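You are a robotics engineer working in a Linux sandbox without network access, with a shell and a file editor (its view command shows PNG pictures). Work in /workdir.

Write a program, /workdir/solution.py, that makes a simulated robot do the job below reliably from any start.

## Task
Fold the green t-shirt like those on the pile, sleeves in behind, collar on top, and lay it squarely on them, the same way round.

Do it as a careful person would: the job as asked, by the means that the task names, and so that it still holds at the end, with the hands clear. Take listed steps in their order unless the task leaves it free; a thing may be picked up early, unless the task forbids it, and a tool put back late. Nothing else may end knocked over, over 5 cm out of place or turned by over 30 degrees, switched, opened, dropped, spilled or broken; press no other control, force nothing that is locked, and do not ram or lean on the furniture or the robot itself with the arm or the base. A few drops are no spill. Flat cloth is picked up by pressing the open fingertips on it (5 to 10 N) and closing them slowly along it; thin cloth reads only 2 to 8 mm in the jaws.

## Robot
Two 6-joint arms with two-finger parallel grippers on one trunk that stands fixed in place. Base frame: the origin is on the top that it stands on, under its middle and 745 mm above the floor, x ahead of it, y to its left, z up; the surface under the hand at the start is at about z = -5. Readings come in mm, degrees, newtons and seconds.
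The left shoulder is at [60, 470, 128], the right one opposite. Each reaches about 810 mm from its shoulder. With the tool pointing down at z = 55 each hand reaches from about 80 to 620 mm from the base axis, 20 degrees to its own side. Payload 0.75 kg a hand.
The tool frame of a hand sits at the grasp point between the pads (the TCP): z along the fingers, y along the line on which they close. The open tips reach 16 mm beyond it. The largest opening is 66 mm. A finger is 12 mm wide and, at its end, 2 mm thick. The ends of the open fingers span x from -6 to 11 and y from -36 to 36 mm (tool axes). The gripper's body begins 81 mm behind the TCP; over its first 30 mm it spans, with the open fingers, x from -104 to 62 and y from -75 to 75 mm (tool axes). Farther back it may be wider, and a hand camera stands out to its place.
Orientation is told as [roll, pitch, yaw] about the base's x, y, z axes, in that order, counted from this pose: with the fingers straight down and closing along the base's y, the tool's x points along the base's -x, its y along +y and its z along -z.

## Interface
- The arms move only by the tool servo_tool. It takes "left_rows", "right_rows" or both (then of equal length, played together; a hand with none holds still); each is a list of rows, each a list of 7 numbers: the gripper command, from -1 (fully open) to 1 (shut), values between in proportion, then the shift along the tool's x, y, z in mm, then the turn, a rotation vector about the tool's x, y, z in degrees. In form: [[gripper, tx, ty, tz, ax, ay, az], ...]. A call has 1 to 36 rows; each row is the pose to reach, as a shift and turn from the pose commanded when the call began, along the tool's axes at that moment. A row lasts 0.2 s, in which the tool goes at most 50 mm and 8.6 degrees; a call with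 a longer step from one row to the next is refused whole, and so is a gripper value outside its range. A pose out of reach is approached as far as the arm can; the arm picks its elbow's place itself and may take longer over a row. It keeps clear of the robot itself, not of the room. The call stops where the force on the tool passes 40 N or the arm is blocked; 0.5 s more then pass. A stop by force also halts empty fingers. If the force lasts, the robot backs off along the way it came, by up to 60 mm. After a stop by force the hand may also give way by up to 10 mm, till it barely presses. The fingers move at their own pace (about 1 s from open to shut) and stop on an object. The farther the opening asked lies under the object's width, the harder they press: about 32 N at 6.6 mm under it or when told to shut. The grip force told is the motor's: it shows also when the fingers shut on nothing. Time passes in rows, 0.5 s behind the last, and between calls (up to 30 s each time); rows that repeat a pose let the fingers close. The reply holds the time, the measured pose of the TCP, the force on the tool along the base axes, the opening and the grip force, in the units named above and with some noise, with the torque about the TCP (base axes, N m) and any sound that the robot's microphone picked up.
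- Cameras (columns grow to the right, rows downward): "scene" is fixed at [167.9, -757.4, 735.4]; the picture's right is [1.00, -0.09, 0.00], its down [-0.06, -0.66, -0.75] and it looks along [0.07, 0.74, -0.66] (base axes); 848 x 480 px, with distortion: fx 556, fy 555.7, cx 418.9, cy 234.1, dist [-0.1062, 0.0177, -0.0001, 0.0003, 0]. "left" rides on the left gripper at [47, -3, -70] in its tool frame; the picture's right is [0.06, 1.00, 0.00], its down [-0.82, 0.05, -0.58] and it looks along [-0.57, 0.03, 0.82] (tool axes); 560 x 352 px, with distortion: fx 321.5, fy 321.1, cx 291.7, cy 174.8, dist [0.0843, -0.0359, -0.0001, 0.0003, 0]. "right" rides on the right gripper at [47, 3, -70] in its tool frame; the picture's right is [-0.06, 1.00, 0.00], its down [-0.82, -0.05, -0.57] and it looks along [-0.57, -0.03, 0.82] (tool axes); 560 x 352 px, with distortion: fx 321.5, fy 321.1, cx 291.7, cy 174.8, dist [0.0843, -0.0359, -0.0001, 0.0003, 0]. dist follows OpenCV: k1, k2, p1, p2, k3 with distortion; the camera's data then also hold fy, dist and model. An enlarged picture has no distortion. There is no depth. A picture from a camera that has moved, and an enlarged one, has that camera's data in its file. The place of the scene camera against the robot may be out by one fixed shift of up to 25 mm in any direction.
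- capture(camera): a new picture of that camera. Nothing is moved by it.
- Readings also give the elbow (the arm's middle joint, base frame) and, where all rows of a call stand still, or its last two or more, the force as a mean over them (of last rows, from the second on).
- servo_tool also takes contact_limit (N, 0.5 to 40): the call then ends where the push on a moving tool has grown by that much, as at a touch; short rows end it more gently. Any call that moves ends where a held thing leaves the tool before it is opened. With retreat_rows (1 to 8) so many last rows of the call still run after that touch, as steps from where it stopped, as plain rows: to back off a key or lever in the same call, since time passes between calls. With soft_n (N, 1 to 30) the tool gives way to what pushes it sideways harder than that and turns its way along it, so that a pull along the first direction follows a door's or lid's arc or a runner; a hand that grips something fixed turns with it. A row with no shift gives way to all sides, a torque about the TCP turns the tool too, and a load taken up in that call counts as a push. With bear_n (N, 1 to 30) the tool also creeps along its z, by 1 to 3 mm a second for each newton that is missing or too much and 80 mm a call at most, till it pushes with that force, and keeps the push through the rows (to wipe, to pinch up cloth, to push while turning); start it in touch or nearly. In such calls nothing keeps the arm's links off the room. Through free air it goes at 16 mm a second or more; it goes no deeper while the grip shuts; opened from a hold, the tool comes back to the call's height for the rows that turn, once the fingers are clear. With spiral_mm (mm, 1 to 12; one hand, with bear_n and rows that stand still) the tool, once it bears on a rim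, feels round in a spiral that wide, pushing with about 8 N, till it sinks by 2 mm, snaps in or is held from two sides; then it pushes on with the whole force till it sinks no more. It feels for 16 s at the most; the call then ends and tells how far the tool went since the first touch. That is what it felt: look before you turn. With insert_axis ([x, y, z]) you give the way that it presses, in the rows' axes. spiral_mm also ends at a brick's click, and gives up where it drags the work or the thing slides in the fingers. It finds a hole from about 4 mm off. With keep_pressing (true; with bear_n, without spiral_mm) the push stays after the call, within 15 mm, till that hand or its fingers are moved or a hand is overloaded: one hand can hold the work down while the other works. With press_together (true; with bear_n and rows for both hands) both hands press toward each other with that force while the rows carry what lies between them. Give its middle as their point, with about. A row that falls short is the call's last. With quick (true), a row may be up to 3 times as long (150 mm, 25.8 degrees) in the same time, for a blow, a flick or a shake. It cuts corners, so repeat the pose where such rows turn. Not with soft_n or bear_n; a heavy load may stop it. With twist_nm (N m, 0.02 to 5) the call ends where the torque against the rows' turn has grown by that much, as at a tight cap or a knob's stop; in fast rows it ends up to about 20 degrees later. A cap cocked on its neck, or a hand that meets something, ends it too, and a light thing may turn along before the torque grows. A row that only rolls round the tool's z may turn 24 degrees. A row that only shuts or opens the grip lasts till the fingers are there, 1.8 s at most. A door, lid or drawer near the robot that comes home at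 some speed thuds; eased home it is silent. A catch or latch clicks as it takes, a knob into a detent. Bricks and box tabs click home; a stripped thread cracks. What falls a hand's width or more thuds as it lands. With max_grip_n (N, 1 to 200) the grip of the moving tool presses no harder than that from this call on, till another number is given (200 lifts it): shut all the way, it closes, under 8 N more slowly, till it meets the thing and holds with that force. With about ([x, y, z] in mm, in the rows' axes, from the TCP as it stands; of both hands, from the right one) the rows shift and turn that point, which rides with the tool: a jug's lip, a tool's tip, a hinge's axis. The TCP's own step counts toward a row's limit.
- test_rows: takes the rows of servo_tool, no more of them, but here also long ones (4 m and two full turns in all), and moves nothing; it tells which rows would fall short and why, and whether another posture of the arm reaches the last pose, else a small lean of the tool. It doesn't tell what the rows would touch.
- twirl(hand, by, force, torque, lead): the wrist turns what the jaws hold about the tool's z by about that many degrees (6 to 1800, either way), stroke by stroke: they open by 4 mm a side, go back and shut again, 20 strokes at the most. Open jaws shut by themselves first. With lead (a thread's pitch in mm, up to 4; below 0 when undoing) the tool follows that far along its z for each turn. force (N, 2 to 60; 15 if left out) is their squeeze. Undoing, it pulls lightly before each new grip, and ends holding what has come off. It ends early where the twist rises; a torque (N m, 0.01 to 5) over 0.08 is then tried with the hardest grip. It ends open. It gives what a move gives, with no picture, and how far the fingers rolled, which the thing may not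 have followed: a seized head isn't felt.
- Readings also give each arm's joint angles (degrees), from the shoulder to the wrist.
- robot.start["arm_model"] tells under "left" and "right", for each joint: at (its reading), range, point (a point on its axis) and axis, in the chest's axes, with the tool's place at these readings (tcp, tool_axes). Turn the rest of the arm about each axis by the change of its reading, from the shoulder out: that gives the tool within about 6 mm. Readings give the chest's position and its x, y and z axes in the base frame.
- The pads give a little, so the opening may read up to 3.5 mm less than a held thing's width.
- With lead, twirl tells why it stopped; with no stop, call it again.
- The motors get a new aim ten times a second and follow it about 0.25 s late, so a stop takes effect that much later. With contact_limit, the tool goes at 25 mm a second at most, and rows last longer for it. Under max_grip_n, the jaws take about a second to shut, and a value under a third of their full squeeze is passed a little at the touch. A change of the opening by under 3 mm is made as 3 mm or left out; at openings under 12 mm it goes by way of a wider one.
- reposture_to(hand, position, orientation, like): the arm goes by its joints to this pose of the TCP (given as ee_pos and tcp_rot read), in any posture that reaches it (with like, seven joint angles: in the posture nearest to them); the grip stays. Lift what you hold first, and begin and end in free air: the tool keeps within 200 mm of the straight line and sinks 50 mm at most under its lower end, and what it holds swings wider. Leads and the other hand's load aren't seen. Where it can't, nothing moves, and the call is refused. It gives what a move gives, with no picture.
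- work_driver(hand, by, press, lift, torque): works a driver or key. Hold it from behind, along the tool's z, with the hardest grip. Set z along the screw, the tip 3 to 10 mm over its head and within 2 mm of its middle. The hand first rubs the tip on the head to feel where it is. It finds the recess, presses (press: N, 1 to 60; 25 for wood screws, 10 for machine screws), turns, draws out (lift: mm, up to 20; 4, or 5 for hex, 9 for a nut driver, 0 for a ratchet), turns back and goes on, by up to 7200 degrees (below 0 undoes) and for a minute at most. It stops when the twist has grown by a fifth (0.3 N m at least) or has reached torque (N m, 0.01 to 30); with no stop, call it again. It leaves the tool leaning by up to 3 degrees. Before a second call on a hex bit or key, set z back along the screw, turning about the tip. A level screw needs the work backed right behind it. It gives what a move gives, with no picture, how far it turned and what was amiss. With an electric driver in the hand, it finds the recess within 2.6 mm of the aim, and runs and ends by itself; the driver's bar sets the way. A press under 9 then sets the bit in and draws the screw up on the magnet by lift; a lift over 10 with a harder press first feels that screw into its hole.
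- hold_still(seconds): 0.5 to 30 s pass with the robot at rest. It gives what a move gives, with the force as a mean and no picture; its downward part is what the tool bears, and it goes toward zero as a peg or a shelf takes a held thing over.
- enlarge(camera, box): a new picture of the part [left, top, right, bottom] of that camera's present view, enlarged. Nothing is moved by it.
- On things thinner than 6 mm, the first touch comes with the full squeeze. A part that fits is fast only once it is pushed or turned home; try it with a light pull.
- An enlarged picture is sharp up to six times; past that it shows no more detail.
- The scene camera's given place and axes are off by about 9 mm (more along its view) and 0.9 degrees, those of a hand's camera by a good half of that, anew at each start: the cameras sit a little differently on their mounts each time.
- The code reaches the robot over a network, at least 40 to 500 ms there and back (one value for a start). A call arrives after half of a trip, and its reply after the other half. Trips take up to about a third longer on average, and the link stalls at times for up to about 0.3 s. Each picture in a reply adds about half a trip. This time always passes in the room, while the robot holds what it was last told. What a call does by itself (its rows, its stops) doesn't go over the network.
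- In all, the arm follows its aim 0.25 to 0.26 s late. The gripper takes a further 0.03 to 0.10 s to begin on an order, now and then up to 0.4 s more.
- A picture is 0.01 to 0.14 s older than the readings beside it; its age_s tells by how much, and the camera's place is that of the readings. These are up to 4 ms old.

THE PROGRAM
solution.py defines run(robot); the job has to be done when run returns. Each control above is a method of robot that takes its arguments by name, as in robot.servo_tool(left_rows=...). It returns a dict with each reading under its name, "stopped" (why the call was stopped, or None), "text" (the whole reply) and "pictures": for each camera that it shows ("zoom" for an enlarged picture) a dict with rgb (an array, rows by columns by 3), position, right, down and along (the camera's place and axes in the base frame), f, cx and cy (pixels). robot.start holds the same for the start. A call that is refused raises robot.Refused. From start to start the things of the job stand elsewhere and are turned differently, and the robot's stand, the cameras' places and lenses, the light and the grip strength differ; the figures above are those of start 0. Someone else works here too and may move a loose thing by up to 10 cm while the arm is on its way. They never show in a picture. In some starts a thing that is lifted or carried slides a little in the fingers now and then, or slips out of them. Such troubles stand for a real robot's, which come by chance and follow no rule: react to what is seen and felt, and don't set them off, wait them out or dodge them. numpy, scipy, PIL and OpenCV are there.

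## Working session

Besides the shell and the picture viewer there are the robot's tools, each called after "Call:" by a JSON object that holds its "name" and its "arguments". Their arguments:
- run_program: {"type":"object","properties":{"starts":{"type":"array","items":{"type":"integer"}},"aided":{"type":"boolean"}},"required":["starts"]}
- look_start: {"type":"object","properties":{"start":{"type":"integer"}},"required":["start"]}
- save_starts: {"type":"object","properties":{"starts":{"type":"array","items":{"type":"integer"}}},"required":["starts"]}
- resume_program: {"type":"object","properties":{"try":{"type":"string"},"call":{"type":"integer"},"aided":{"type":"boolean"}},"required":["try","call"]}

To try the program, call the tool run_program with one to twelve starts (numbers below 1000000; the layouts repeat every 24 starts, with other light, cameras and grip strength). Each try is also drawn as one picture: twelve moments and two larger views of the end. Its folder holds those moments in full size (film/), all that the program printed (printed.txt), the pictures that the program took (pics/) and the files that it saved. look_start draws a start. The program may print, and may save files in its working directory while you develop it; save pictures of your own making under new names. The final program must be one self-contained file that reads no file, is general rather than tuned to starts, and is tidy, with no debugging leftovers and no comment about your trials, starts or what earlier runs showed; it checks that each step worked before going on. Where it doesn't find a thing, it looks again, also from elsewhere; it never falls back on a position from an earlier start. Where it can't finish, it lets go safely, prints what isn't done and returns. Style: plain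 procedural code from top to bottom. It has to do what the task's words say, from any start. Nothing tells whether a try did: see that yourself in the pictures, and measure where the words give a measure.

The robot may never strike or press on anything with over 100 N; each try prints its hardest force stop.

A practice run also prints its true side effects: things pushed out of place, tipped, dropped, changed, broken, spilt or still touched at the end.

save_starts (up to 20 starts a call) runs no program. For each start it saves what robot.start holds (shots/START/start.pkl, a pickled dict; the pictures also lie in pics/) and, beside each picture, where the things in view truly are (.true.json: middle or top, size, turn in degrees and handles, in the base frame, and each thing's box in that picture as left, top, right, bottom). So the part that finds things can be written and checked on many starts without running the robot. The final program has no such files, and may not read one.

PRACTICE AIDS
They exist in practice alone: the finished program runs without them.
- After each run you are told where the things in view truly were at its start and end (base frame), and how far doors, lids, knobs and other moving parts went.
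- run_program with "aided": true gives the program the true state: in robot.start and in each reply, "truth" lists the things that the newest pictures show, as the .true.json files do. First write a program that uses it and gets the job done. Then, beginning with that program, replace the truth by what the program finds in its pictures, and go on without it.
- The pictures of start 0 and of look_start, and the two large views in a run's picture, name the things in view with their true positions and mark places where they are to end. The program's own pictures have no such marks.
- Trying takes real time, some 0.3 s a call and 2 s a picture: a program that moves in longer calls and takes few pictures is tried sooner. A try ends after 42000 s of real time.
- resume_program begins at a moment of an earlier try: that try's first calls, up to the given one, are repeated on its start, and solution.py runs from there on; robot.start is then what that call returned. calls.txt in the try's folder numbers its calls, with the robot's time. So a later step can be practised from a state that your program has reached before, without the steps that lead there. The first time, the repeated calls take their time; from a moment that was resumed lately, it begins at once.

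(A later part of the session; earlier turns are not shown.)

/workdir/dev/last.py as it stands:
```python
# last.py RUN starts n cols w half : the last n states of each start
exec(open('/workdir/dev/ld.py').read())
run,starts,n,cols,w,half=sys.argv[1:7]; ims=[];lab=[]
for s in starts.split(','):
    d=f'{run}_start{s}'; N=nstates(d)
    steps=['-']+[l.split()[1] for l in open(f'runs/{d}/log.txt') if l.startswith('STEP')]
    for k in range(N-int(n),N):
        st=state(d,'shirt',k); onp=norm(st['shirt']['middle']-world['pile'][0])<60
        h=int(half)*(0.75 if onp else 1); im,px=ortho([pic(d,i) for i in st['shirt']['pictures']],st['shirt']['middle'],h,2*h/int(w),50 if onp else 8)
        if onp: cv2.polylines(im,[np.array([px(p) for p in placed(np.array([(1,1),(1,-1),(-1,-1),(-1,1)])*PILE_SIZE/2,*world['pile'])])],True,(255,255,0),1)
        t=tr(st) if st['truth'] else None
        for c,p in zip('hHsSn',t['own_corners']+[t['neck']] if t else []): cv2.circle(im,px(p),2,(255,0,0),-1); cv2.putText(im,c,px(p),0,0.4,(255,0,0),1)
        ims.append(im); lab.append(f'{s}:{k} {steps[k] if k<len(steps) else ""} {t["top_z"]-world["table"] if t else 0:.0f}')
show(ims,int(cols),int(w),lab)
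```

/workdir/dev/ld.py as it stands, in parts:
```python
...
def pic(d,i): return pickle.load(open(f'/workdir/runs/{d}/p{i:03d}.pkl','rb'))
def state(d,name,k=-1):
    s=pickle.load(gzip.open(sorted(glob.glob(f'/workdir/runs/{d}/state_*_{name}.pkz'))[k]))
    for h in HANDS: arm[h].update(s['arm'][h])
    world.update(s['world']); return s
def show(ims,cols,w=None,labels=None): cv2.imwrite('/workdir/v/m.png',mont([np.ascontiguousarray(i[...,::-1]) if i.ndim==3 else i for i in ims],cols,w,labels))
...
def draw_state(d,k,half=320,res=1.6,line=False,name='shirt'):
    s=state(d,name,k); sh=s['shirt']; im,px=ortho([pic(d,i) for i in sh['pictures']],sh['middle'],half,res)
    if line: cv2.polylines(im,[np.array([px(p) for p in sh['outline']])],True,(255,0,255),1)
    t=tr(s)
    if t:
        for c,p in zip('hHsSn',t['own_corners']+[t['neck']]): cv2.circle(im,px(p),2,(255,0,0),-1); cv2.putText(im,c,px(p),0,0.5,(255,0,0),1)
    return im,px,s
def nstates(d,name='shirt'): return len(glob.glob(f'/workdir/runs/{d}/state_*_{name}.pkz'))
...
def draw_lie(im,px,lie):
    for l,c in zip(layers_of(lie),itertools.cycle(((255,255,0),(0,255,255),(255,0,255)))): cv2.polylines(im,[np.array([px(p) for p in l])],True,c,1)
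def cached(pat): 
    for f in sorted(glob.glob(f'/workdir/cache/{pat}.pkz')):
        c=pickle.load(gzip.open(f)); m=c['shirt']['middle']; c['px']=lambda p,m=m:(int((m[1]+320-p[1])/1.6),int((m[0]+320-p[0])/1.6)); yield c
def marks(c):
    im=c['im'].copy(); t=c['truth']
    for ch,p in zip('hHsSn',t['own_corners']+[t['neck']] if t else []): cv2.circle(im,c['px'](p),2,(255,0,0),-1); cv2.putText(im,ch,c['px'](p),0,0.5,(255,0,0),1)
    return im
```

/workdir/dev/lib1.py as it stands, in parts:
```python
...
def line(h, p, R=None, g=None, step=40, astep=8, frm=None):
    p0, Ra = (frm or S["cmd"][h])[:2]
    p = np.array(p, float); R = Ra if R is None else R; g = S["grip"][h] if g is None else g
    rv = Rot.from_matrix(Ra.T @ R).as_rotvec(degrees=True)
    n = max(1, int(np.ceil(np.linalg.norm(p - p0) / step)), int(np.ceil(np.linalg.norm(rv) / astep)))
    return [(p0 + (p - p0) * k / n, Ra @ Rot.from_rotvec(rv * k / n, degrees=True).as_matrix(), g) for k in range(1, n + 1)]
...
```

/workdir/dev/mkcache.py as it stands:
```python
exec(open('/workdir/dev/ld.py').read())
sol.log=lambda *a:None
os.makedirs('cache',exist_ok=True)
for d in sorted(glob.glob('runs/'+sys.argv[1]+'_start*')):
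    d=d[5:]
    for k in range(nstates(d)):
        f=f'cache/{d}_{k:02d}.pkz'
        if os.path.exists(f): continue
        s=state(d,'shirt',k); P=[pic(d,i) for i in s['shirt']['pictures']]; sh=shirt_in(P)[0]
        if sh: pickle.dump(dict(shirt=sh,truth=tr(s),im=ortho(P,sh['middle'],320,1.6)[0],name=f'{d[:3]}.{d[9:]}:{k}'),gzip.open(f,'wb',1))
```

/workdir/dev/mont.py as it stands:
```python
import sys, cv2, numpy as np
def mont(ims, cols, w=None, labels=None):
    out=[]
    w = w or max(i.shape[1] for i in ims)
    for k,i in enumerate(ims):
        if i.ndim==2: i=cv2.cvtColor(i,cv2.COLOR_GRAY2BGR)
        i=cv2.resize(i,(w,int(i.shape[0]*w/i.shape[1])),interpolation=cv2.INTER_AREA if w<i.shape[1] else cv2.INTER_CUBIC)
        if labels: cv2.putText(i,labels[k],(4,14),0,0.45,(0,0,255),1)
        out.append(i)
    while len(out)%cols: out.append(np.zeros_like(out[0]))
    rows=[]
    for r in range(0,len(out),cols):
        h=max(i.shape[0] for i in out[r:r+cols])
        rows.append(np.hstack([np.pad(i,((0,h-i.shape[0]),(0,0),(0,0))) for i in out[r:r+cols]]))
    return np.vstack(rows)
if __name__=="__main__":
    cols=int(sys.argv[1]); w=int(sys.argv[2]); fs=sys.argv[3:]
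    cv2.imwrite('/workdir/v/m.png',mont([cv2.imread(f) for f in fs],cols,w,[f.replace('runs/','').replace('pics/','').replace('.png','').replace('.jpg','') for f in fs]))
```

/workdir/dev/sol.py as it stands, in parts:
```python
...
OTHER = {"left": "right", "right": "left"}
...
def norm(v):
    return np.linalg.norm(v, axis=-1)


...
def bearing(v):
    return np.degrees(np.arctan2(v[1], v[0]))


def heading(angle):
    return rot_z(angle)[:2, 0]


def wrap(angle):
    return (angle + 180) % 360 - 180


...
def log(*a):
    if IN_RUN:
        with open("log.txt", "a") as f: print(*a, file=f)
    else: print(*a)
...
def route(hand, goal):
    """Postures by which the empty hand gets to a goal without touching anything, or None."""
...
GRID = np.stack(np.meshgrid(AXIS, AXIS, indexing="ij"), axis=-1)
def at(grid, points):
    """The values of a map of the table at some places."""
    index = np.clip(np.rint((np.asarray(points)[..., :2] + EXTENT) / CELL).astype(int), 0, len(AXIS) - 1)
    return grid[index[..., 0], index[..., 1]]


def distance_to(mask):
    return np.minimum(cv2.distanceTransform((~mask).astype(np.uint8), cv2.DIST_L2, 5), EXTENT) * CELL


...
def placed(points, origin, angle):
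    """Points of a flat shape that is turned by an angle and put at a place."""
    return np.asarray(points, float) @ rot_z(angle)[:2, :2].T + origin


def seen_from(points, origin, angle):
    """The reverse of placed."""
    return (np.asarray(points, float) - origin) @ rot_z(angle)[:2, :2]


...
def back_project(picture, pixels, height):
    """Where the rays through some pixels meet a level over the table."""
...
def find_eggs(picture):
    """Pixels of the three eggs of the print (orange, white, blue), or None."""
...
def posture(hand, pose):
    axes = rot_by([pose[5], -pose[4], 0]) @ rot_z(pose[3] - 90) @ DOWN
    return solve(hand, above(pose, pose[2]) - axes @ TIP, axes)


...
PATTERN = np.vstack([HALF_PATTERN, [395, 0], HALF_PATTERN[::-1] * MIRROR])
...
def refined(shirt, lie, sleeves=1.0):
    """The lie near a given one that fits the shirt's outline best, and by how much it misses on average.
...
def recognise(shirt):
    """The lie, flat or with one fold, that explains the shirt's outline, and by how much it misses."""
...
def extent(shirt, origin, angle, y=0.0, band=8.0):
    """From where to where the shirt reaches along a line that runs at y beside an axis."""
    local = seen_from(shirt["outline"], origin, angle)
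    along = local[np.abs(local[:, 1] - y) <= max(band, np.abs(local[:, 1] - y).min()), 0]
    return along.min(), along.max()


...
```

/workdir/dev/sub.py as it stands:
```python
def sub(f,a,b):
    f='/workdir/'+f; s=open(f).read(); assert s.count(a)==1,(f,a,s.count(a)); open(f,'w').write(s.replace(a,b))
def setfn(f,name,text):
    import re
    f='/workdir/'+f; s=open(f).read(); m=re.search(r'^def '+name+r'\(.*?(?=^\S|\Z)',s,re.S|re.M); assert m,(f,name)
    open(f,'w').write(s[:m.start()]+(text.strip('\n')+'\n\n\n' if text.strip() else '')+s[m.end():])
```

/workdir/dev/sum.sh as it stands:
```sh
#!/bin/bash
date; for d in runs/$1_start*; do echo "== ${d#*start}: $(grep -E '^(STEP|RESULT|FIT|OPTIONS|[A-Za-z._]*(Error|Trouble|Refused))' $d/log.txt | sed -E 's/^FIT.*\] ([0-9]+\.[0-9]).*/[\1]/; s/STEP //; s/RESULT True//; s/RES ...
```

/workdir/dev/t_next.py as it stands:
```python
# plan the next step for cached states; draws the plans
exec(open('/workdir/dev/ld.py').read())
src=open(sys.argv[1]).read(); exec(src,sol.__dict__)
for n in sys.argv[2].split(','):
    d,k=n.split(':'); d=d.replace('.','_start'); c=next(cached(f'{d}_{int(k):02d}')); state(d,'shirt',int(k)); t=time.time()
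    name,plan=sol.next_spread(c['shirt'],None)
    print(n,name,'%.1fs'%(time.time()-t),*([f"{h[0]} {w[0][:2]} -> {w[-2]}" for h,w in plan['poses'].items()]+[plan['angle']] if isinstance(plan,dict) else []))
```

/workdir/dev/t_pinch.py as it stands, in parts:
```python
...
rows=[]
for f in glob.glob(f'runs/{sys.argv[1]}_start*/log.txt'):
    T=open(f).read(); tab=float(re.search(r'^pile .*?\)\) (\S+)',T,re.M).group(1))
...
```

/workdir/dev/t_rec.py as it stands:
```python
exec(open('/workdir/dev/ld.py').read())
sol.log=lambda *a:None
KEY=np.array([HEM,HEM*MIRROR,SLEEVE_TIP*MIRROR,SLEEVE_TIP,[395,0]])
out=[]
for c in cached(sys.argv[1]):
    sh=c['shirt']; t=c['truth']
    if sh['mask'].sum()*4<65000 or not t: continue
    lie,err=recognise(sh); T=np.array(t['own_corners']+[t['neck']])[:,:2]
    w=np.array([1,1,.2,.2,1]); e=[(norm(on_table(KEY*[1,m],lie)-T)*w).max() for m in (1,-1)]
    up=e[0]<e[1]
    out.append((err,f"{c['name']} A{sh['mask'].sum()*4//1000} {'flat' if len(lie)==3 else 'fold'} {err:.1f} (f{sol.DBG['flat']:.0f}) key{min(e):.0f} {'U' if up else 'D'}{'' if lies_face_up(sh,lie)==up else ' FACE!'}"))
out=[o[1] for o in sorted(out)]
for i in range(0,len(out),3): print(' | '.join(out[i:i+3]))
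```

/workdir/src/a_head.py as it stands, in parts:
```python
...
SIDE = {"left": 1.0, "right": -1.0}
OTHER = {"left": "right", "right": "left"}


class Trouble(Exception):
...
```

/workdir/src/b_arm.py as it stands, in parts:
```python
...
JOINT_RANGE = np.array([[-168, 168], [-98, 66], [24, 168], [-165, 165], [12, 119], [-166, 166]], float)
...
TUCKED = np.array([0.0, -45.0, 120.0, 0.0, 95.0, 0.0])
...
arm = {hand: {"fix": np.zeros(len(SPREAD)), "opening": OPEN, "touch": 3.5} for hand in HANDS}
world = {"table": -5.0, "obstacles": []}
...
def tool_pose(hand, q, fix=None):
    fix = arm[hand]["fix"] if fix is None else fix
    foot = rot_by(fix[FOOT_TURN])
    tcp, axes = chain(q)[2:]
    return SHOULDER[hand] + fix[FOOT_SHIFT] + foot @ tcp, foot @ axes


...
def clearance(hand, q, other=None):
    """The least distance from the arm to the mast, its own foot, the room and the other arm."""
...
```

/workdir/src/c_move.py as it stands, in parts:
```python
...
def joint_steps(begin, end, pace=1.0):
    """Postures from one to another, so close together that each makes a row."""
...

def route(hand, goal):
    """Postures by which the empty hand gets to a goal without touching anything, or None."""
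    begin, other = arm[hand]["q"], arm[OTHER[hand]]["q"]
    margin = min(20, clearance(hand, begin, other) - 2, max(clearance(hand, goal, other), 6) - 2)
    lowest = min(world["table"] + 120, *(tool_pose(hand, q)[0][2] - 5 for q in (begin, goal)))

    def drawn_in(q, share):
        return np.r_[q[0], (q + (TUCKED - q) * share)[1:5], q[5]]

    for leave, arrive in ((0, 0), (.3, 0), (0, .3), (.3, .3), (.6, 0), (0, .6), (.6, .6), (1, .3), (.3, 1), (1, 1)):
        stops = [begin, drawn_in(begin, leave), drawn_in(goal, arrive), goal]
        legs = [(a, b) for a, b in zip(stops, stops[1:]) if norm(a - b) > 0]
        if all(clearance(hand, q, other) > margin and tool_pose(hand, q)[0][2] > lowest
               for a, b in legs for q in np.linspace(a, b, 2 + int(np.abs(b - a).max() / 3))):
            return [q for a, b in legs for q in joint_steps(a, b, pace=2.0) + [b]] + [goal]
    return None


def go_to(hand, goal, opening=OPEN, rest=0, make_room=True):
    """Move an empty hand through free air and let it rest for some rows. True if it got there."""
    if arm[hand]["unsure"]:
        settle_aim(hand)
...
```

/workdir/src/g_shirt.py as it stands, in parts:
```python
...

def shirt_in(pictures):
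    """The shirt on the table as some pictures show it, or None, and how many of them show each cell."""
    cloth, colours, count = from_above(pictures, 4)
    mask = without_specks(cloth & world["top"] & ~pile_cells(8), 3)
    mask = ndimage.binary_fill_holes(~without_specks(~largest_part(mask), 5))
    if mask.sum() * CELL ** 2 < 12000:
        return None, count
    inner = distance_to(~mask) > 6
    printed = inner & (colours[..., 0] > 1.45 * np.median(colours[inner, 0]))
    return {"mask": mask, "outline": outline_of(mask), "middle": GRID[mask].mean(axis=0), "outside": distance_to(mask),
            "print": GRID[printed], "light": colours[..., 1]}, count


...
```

View /workdir/v/m.png

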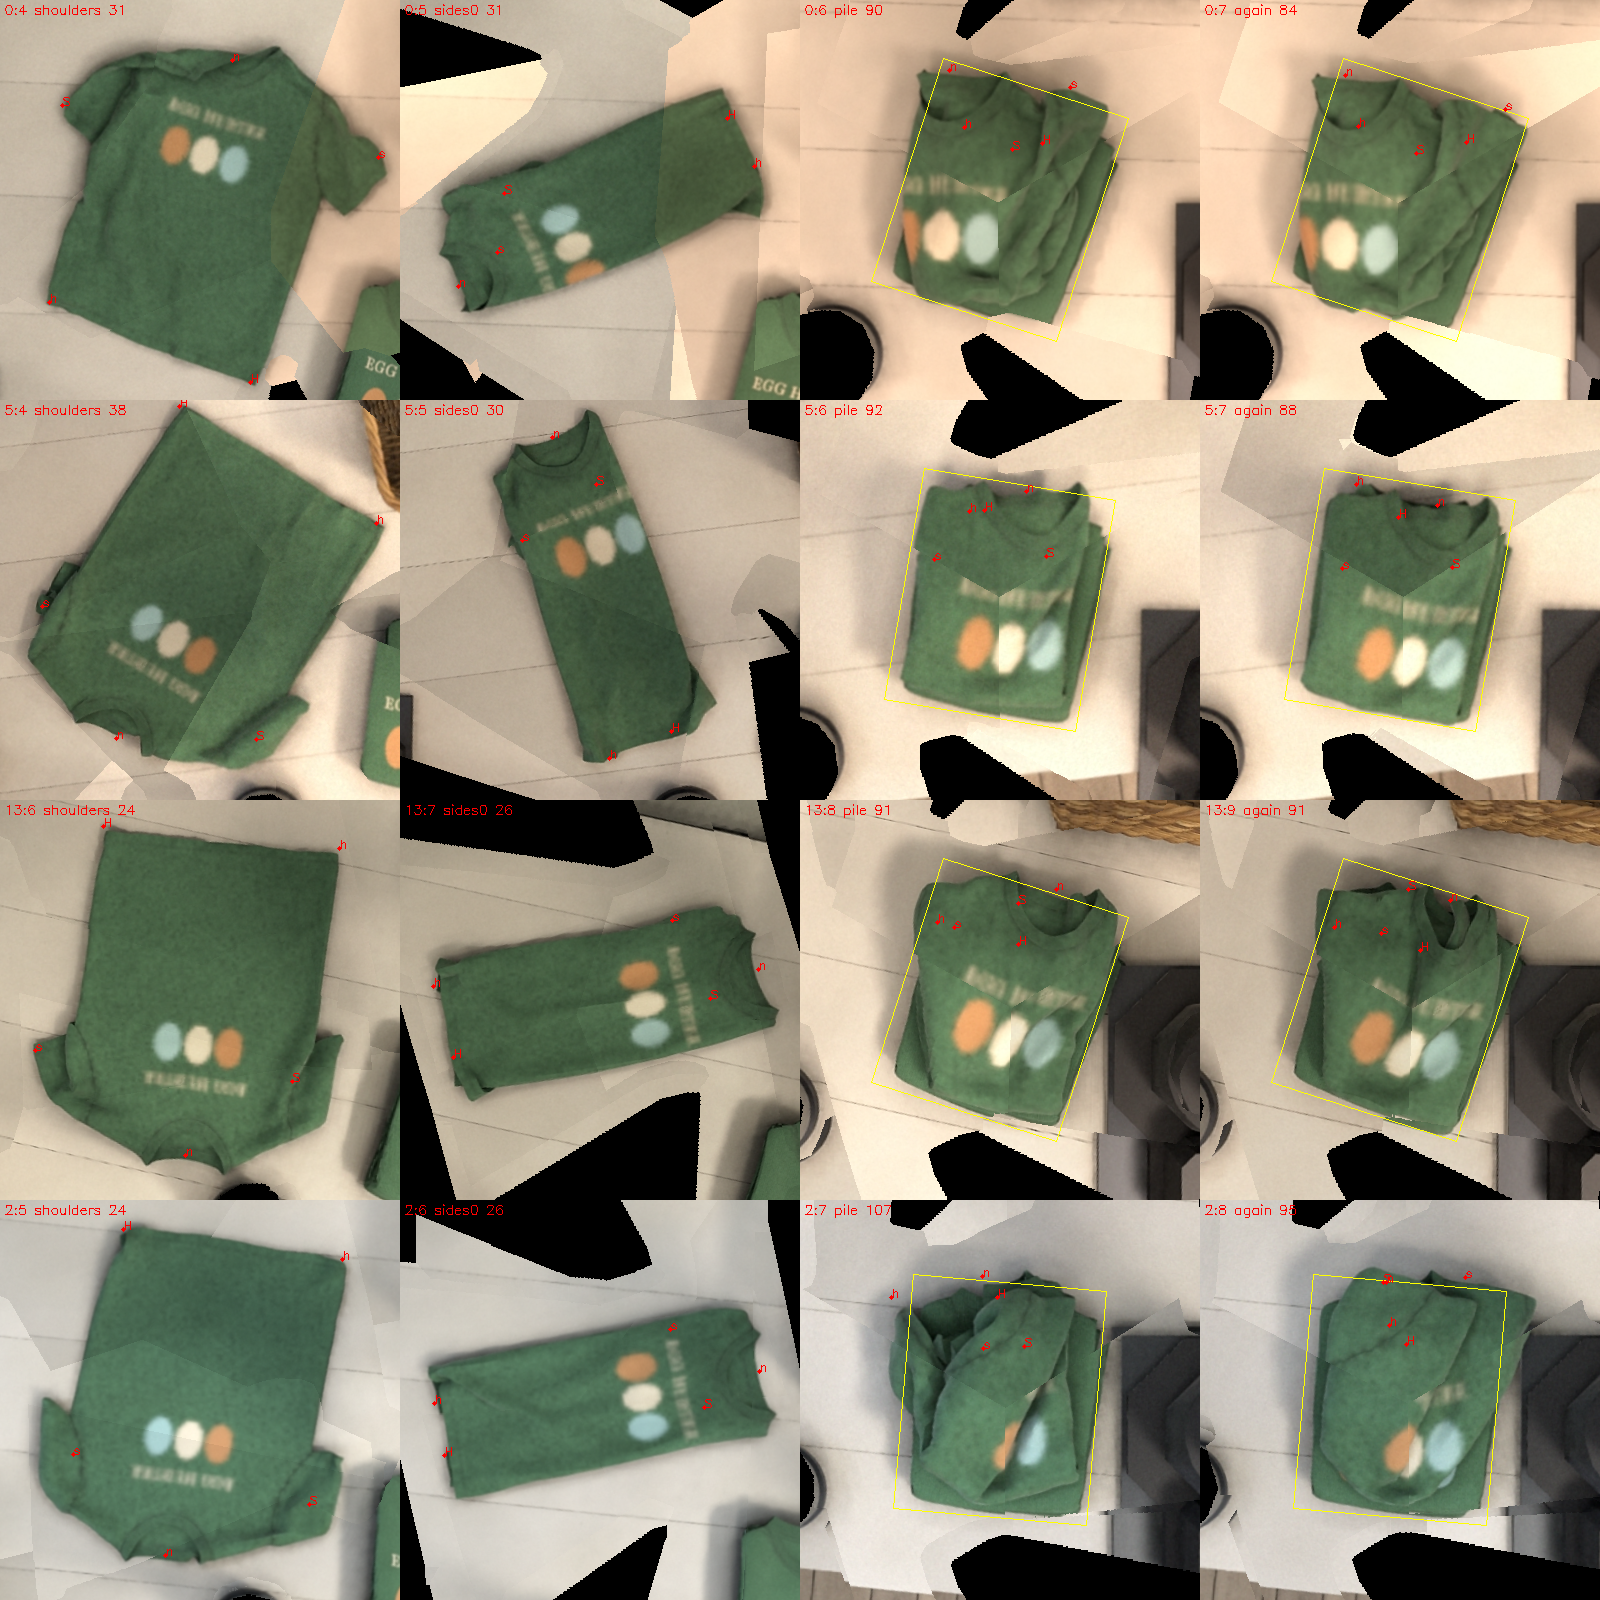

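```bash
cd /workdir; python3 dev/last.py 016 1,4,21,19 3 6 280 260; cp v/m.png v/a.png;  python3 dev/last.py 016 7 6 6 280 260; python3 -c "
import cv2,numpy as np
a,b=cv2.imread('v/a.png'),cv2.imread('v/m.png'); cv2.imwrite('v/m.png',np.vstack([a,b]))"; grep -h STRIP runs/016_start*/log.txt | sed 's/array//g' | cut -c1-200
```

```text
STRIP [390.   89.8] 111 420 169 [([-80.,  74.]), ([-83.,  77.]), ([-77.,  84.]), ([-79.,  83.]), ([-83.,  78.])] [96.9 19.3]
STRIP [305.6 116.5] 60 440 170 [([-81.,  84.]), ([-82.,  81.]), ([-85.,  80.]), ([-84.,  77.]), ([-83.,  85.])] [62.9 -5.2]
STRIP [390.9   1.4] 281 425 185 [([-88.,  90.]), ([-87.,  90.]), ([-88.,  86.]), ([-86.,  84.]), ([-81.,  91.])] [ 62.7 -14.1]
STRIP [378.3  47.8] 73 439 184 [([-89.,  87.]), ([-90.,  83.]), ([-87.,  79.]), ([-82.,  80.]), ([-78.,  84.])] [63.5 -0.7]
STRIP [351.1   8.7] 282 432 177 [([-88.,  87.]), ([-85.,  88.]), ([-86.,  86.]), ([-84.,  85.]), ([-85.,  86.])] [62.2 -5.8]
STRIP [303.4  91.9] 9 435 175 [([-87.,  85.]), ([-87.,  87.]), ([-83.,  85.]), ([-81.,  85.]), ([-86.,  80.])] [57.1 11.4]
STRIP [329.1  95.8] 14 434 176 [([-88.,  85.]), ([-76.,  75.]), ([-68.,  81.]), ([-65.,  64.]), ([-59.,  85.])] [110.8  12.3]
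STRIP [318.4 120. ] 19 435 177 [([-88.,  85.]), ([-79.,  82.]), ([-80.,  79.]), ([-79.,  86.]), ([-74.,  80.])] [97.5 31.1]
STRIP [428.7  43.6] 50 423 158 [([-79.,  78.]), ([-79.,  73.]), ([-78.,  70.]), ([-77.,  74.]), ([-76.,  74.])] [nan nan]
```

View /workdir/v/m.png

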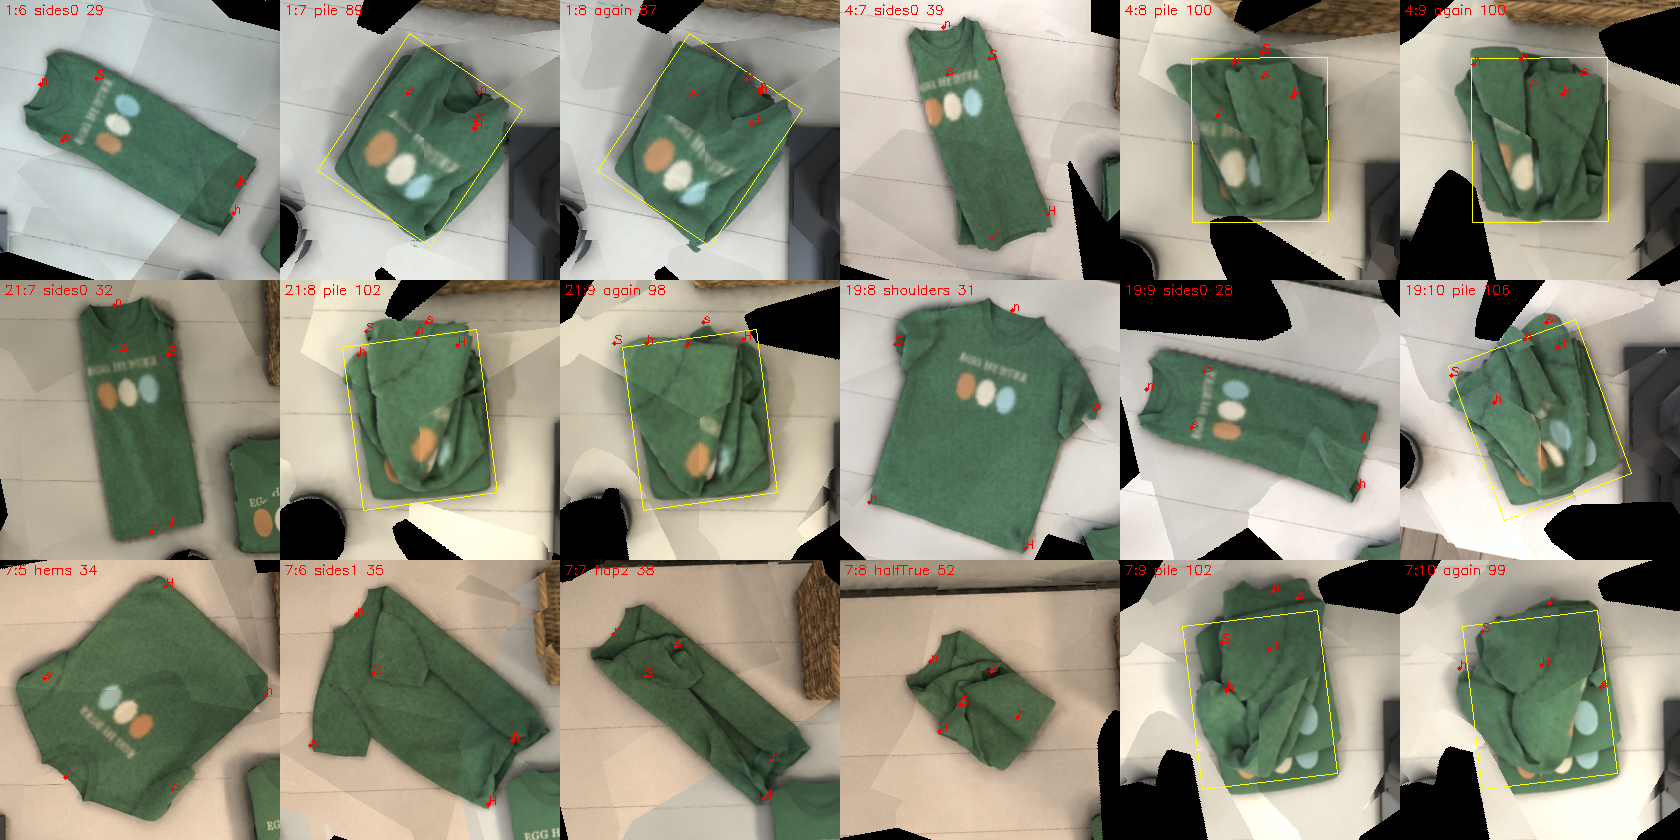

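View /workdir/runs/016_start5/film.png

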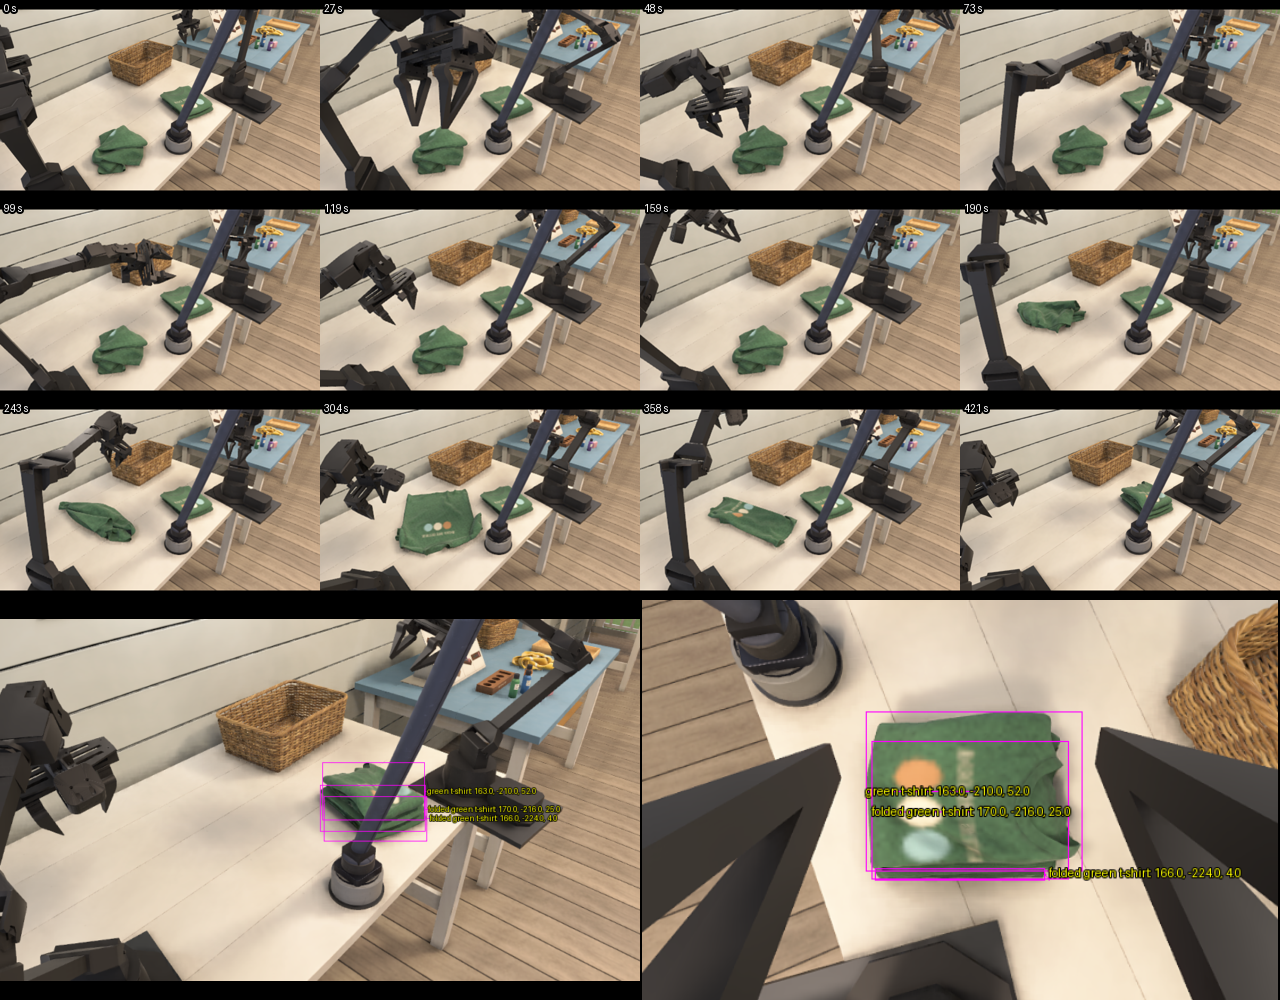

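```bash
cd /workdir && python3 dev/mkcache.py 016; cat > dev/vc.py <<'E'
exec(open('/workdir/dev/ld.py').read())
sol.log=lambda *a:None
ims=[];lab=[]
for n in sys.argv[2].split(','):
    d,k=n.split(':'); c=next(cached(f'{sys.argv[1]}_start{d}_{int(k):02d}')); lie,err=recognise(c['shirt']); im=marks(c)
    if err<13: draw_lie(im,c['px'],lie)
    T=open(f'runs/{sys.argv[1]}_start{d}/log.txt').read().split('\nSTATE')[int(k)+1]
    import re
    for l in re.findall(r'^PLAN.*',T,re.M):
        for h,v in re.findall(r'([lr]) \[(.*?)\]',l):
            v=np.array(v.split(),float); cv2.line(im,c['px'](v[:2]-20*heading(v[3])),c['px'](v[:2]+20*heading(v[3])),(255,255,255),2)
    ims.append(im); lab.append(f"{n} e{err:.1f} A{c['shirt']['mask'].sum()*4//1000}")
show(ims,int(sys.argv[3]),int(sys.argv[4]),lab)
E
python3 dev/vc.py 016 19:2,19:3,19:4,19:5,16:3,16:4,16:6,6:5,6:7,6:8,9:3,9:4,9:5,9:6,21:1,21:2,4:2,4:3,4:4,0:2,0:3,13:5,21:3,5:1 6 280; for s in 16 4; do grep -B9 'RESULT False' runs/016_start$s/log.txt | grep -E 'PLAN|pinch|>>' | cut -c1-200 | tail -7; done
```

```text
PLAN l [  3.3 278.    9.5 110.7  -0.   -0. ] -> [460.  400.   12.   40.   12.9 -15.3]
  #89 pinch t=150.8 l [  5.6 278.9  22.7] err [ 0.3 -1.3  0.6] F [-0.5, -2.1, 4.3] w 40.0 g 0.1 real 41
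  #90 pinch t=152.3 l [  5.6 278.9  21.5] err [ 0.1 -2.8  0.7] F [-0.1, -0.6, 6.1] w 0.0 g 25.4 real 63
PLAN l [ 28.8 208.5   6.8   9.6  -0.    0. ] -> [ 55.3 140.1  12.  -27.8  25.3 -31. ] r [235.4  18.6   4.8  76.8  -0.    0. ] -> [ 104.7 -140.1   12.    39.4   14.8   13.5]
PLAN l [ 25.  204.2   6.8   0.6  -0.    0. ] -> [ 55.3 140.1  12.  -37.9  25.3 -31. ] r [234.9  18.7   4.8  78.7  -0.    0. ] -> [ 104.7 -140.1   12.    40.1   14.8   13.5]
PLAN l [ 27.  204.1   6.8   0.4  -0.    0. ] -> [ 55.3 140.1  12.  -37.6  25.3 -31. ] r [233.4  18.6   4.8  77.   -0.    0. ] -> [ 104.7 -140.1   12.    38.9   14.8   13.5]
PLAN l [512.  213.    4.1  37.   -0.    0. ] -> [418.6 281.1  12.   54.9   5.6  -8.3] r [478.8 -28.1   9.7 243.6  35.8 -17.8] -> [461.4  38.9  12.  261.4  26.6  13.8]
```

View /workdir/v/m.png

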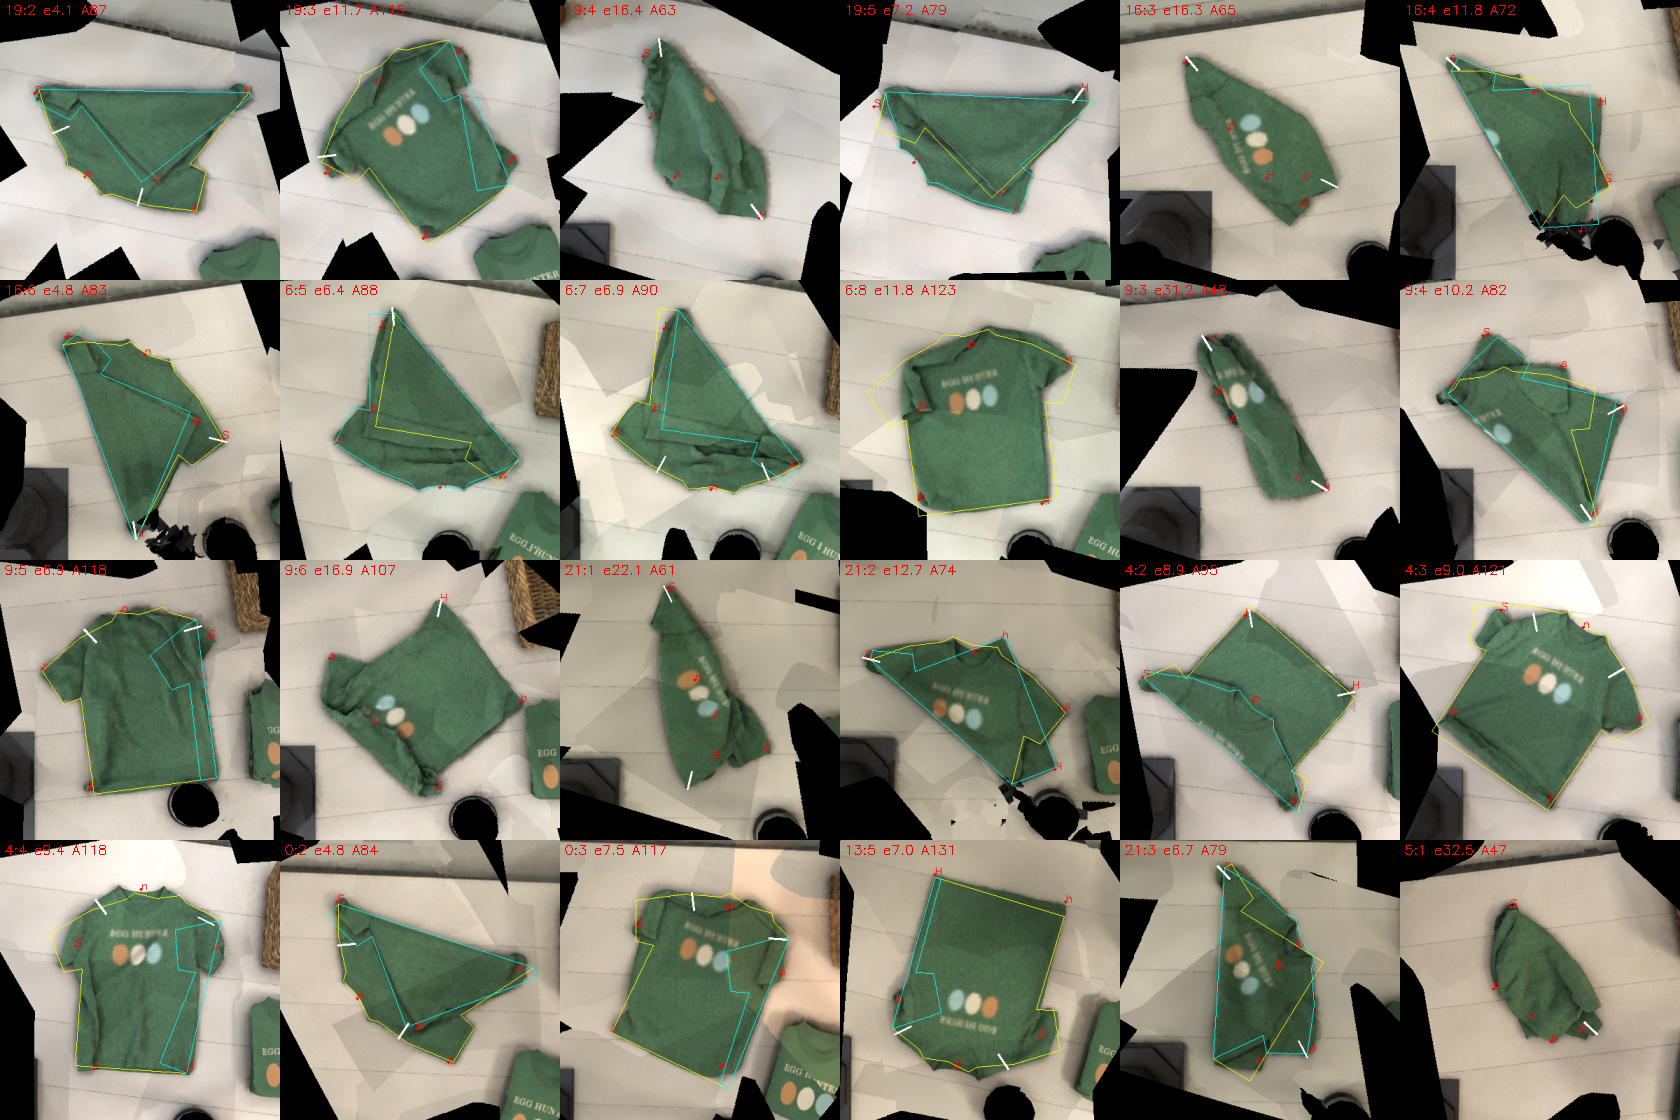

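```bash
cd /workdir && cat > dev/t_strip.py <<'E'
exec(open('/workdir/dev/ld.py').read())
import re
for d in sorted(glob.glob(f'runs/{sys.argv[1]}_start*')):
    d=d[5:]; B=open(f'runs/{d}/log.txt').read().split('\nSTATE')
    for k,b in enumerate(B):
        if 'STEP sides0' in b or 'STEP sides ' in b:
            if 'RESULT True' not in b or k>=nstates(d): continue
            v=[np.array(x.split(),float) for x in re.findall(r'\[(.*?)\]',re.search('^PLAN.*',b,re.M).group(0))]; out=d[9:]
            for kk,h,pts in ((k-1,4,v[0::2]),(k,14,v[1::2])):
                s=state(d,'shirt',kk); P=[pic(d,i) for i in s['shirt']['pictures']]; E=[back_project(p,e,h) for p in P for e in [find_eggs(p)] if e is not None]
                E=[e for e in E if at(s['shirt']['mask'],e[1])]
                if not E: out+=' no eggs |'; continue
                e=np.median(E,0); o=e[:,:2].mean(0); a=bearing(e[2]-e[0])+90; g=seen_from(np.array(pts)[:,:2],o,a); g=g[np.argsort(g[:,0])]; sg=np.sign(g[0,1])
                out+=f' n{len(E)} grasp {np.ravel(g*[1,sg]).round()}'
                if kk==k:
                    ex=np.array([np.sort(sg*np.array(extent(s['shirt'],o,a+90,-x))) for x in (-200,-55,30,120)]); out+=f" near {ex[:,1].round()} far {ex[:,0].round()} collar {seen_from(s['shirt']['outline'],o,a)[:,0].max():.0f} lean {[round(norm(p[4:])) for p in pts]}"
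            print(re.sub(' +',' ',out).replace('. ',' ').replace('.]',']'))
E
python3 dev/t_strip.py 016; python3 - <<'E'
exec(open('/workdir/dev/ld.py').read())
for d,k,P in (('016_start16',6,dict(left=[28.8,208.5,76.8,9.6,0,0],right=[235.4,18.6,74.8,76.8,0,0])),('016_start4',4,dict(left=[512,213,74,37,0,0],right=[478.8,-28.1,79.7,243.6,35.8,-17.8]))):
    state(d,'shirt',k)
    for h,p in P.items():
        q=posture(h,np.array(p,float)); r=route(h,q); print(h,arm[h]['q'],q,clearance(h,q),clearance(h,q,arm[OTHER[h]]['q']),r is not None); arm[h]['q']=q
E
grep -A8 -m1 'STEP sideB' runs/016_start16/log.txt | cut -c1-200;  grep -B12 'RESULT False' runs/016_start4/log.txt | cut -c1-250 | tail -9
```

```text
0 no eggs | no eggs |
1 no eggs | no eggs |
13 no eggs | no eggs |
19 no eggs | no eggs |
2 no eggs | no eggs |
21 no eggs | no eggs |
4 no eggs | no eggs |
5 no eggs | no eggs |
left [ -64.3  -33.1  103.9  -22.3   78.  -155.2] [-96.7 -10.7 129.5  -0.   61.3 -16.3] 82.83510595654022 -49.48449231263585 False
right [ 92.9  47.9  45.2   0.1  56.9 150.4] [70.  35.4 63.5  0.  81.1 83.2] 86.34263580888747 86.34263580888747 True
left [ -30.2    9.8   54.5  -12.9   78.8 -145.7] [-29.5  36.3  64.1   0.   79.6  23.5] 81.181396484375 81.181396484375 True
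right [ 53.7 -45.  120.    0.   95.   -3. ] [ 59.7  55.7  37.1 -40.   85.5 -91.2] 14.277084304518397 14.277084304518397 False
STEP sideB True
PLAN l [ 28.8 208.5   6.8   9.6  -0.    0. ] -> [ 55.3 140.1  12.  -27.8  25.3 -31. ] r [235.4  18.6   4.8  76.8  -0.    0. ] -> [ 104.7 -140.1   12.    39.4   14.8   13.5]
  #204 play t=381.8 l [110.  196.5 356.3] err [-0.1  0.9  0.5] F [1.5, -3.0, 4.4] w 65.9 g 0.2 real 24
  #204 play t=381.8 r [ 25.7 191.6  93.7] err [  0.2  -0.8 -10.6] F [0.1, -0.1, -2.7] w 65.9 g 0.1 real 24
  #205 go_to t=383.4 l [127.2 330.9 265.5] err [-0.4  0.1  1.1] F [0.3, -2.4, 2.4] w 65.9 g 0.1 real 1
  #206 play t=384.4 r [ 26.6 176.6 159.7] err [ -0.1   0.5 -12.7] F [0.8, 1.4, -2.3] w 65.9 g 0.1 real 1
RESULT False
  #207 go_to t=387.2 l [334.1  67.5 407.6] err [ 0.5 -1.1 -2. ] F [-5.5, 6.5, -8.0] w 65.9 g 0.1 real 2
  #209 go_to t=390.0 l [223.2 225.3 396.2] err [0.3 1.9 1. ] F [0.8, -3.4, 4.6] w 65.9 g 0.1 real 3
OPTIONS up True over False {'hems': None, 'shoulders': 62, 'sideA': 12, 'sideB': None}
STEP shoulders True
PLAN l [512.  213.    4.1  37.   -0.    0. ] -> [418.6 281.1  12.   54.9   5.6  -8.3] r [478.8 -28.1   9.7 243.6  35.8 -17.8] -> [461.4  38.9  12.  261.4  26.6  13.8]
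  #165 go_to t=325.6 l [513.5 211.   80.6] err [-0.9 -1.6 -2.1] F [0.3, -0.3, 1.5] w 40.0 g 0.0 real 8
  #166 play t=327.0 l [513.5 211.   80.6] err [-1.5 -0.2 -3.9] F [-4.7, 1.4, 0.8] w 66.0 g 0.1 real 1
  #166 play t=327.0 r [ 151.6 -342.9  263.9] err [ 2.1 -2.4 -1.5] F [3.0, 0.6, 2.4] w 65.7 g 0.0 real 1
  #167 play t=328.0 l [513.5 211.  150.6] err [ 0.2  0.  -9.9] F [1.1, -0.7, -3.3] w 66.0 g 0.0 real 1
  #168 go_to t=330.3 l [194.7 391.3 263.3] err [-1.6  0.3  0.3] F [1.7, -1.7, 2.3] w 66.0 g 0.1 real 2
RESULT False
```

```bash
cd /workdir && python3 - <<'E'
exec(open('dev/sub.py').read())
setfn('src/c_move.py','route','''
def route(hand, goal):
    """Postures by which the empty hand gets to a goal without touching anything, or None."""
    begin, other = arm[hand]["q"], arm[OTHER[hand]]["q"]
    margin = min(20, clearance(hand, begin, other) - 2, clearance(hand, goal, other) - 2)
    lowest = min(world["table"] + 120, *(tool_pose(hand, q)[0][2] - 5 for q in (begin, goal)))

    def drawn_in(q, share, scatter):
        q = np.r_[q[0], (q + (TUCKED - q) * share)[1:5], q[5]] + scatter * DICE.normal(size=6)
        return q.clip(*JOINT_RANGE.T)

    plain = [(0, 0), (.3, 0), (0, .3), (.3, .3), (.6, 0), (0, .6), (.6, .6), (1, .3), (.3, 1), (1, 1)]
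    detours = [(*shares, 0) for shares in plain] + list(DICE.uniform(0, [0.7, 0.7, 30], (200, 3)))
    for leave, arrive, scatter in detours if clearance(hand, goal, other) > 4 else ():
        stops = [begin, drawn_in(begin, leave, scatter), drawn_in(goal, arrive, scatter), goal]
        legs = [(a, b) for a, b in zip(stops, stops[1:]) if norm(a - b) > 0]
        if all(clearance(hand, q, other) > margin and tool_pose(hand, q)[0][2] > lowest
               for a, b in legs for q in np.linspace(a, b, 2 + int(np.abs(b - a).max() / 3))):
            return [q for a, b in legs for q in joint_steps(a, b, pace=2.0) + [b]] + [goal]
    return None
''')
sub('src/a_head.py','OTHER = {"left": "right", "right": "left"}\n','OTHER = {"left": "right", "right": "left"}\nDICE = np.random.default_rng(1)\n')
sub('src/g_shirt.py','def shirt_in(','''def print_pose(printed, colours):
    """The middle of the three eggs on the shirt and the way to its collar, or None if they do not all show."""
    depth, eggs = cv2.GaussianBlur(distance_to(~printed), (0, 0), 2), []
    for _ in range(3):
        if depth.max() < 6:
            return None
        distance = norm(GRID - GRID.reshape(-1, 2)[depth.argmax()])
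        egg = printed & (distance < 20)
        red, _, blue = colours[egg].mean(axis=0)
        eggs.append((blue / red, *GRID[egg].mean(axis=0)))
        depth[distance < 28] = 0
    orange, white, blue = np.array(sorted(eggs))[:, 1:]
    if 60 < norm(blue - orange) < 100 and norm(orange + blue - 2 * white) < 22:
        return white, bearing(blue - orange) + 90
    return None


def shirt_in(''')
sub('src/g_shirt.py','"print": GRID[printed],','"print": GRID[printed], "eggs": print_pose(printed, colours),')
s=open('dev/t_strip.py').read()
a=s.index("                s=state(d"); b=s.index("g=seen_from(np.array(pts)")
s=s[:a]+'''                s=next(cached(f'{d}_{kk:02d}'))
                if not s['shirt']['eggs']: out+=' no eggs |'; continue
                o,a=s['shirt']['eggs']; '''+s[b:].replace('n{len(E)} ','')
open('dev/t_strip.py','w').write(s)
E
dev/build.sh dev/e7.py; rm cache/*; (python3 dev/mkcache.py 016 & python3 dev/mkcache.py 013; python3 dev/mkcache.py 011; wait); python3 dev/t_strip.py 016
```

```text
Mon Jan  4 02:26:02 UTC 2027
0 grasp [-247 95 114 112] no eggs |
1 grasp [-250 98 138 79] grasp [-253 79 135 70] near [93 86 82 85] far [-73 -79 -79 -75] collar 171 lean [10, 0]
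13 grasp [-250 87 124 87] grasp [-244 83 129 89] near [100 100 104 112] far [-75 -74 -69 -59] collar 165 lean [10, 30]
19 grasp [-247 84 137 76] grasp [-246 107 135 64] near [103 86 82 81] far [-72 -81 -79 -79] collar 167 lean [0, 20]
2 grasp [-247 100 120 88] grasp [-256 76 112 81] near [87 91 95 97] far [-89 -80 -75 -73] collar 165 lean [0, 10]
21 grasp [-249 85 124 100] grasp [-249 89 123 85] near [104 100 97 104] far [-69 -68 -69 -64] collar 170 lean [20, 40]
4 grasp [-261 76 112 96] no eggs |
5 grasp [-246 91 113 97] no eggs |
```

```bash
cd /workdir && python3 - <<'E'
exec(open('/workdir/dev/ld.py').read())
im=np.full((760,900,3),255,np.uint8); px=lambda p:(int(450-1.6*p[1]),int(300-1.6*p[0]))
for v in range(-280,281,20):
    c=(170,)*3 if v%100==0 else (230,)*3
    cv2.line(im,px((v,-280)),px((v,280)),c); cv2.line(im,px((-280,v)),px((280,v)),c)
T=[]
for c in cached('*'):
    sh=c['shirt']
    if sh['eggs'] and sh['mask'].sum()*4>112000:
        o,a=sh['eggs']; lie,e=refined(sh,np.r_[placed((-245,0),o,a),a],.1)
        cv2.polylines(im,[np.array([px(p) for p in seen_from(sh['outline'],o,a)])],True,tuple(int(x) for x in np.random.randint(0,200,3)),1); print(c['name'],round(wrap(lie[2]-a)),seen_from(o,lie[:2],lie[2]).round(),round(e,1),end=' | ')
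        if c['truth']: T.append(seen_from(np.array(c['truth']['own_corners']+[c['truth']['neck']])[:,:2],o,a))
print(np.median(T,0))
cv2.polylines(im,[np.array([px(p) for p in PATTERN-(250,0)])],True,(255,0,0),2); show([im],1)
E
```

```text
013.16:3 1 [242.   1.] 9.1 | 013.2:3 1 [254.   4.] 10.9 | 016.0:3 -2 [254.  15.] 11.0 | 016.0:4 -3 [256.  17.] 10.2 | 016.13:5 0 [253.  -1.] 8.5 | 016.13:6 0 [255.   3.] 7.5 | 016.19:3 0 [250.   8.] 17.4 | 016.19:8 -1 [248.  11.] 8.7 | 016.1:5 -3 [251.   4.] 10.8 | 016.21:6 -2 [243.   5.] 8.6 | 016.2:5 -1 [251.  -3.] 8.2 | 016.4:3 0 [239.   3.] 9.0 | 016.4:4 1 [260.  12.] 15.6 | 016.4:5 -2 [262.   8.] 16.2 | 016.4:6 -3 [268.  -0.] 10.1 | 016.5:4 1 [258.  -4.] 7.0 | 016.6:8 -4 [250.   2.] 11.8 | 016.7:5 -1 [230.  -5.] 5.9 | [[-253.6  145. ]
 [-260.6 -132.2]
 [  36.3 -177.6]
 [  34.2  162.6]
 [ 147.    -5.9]]
```

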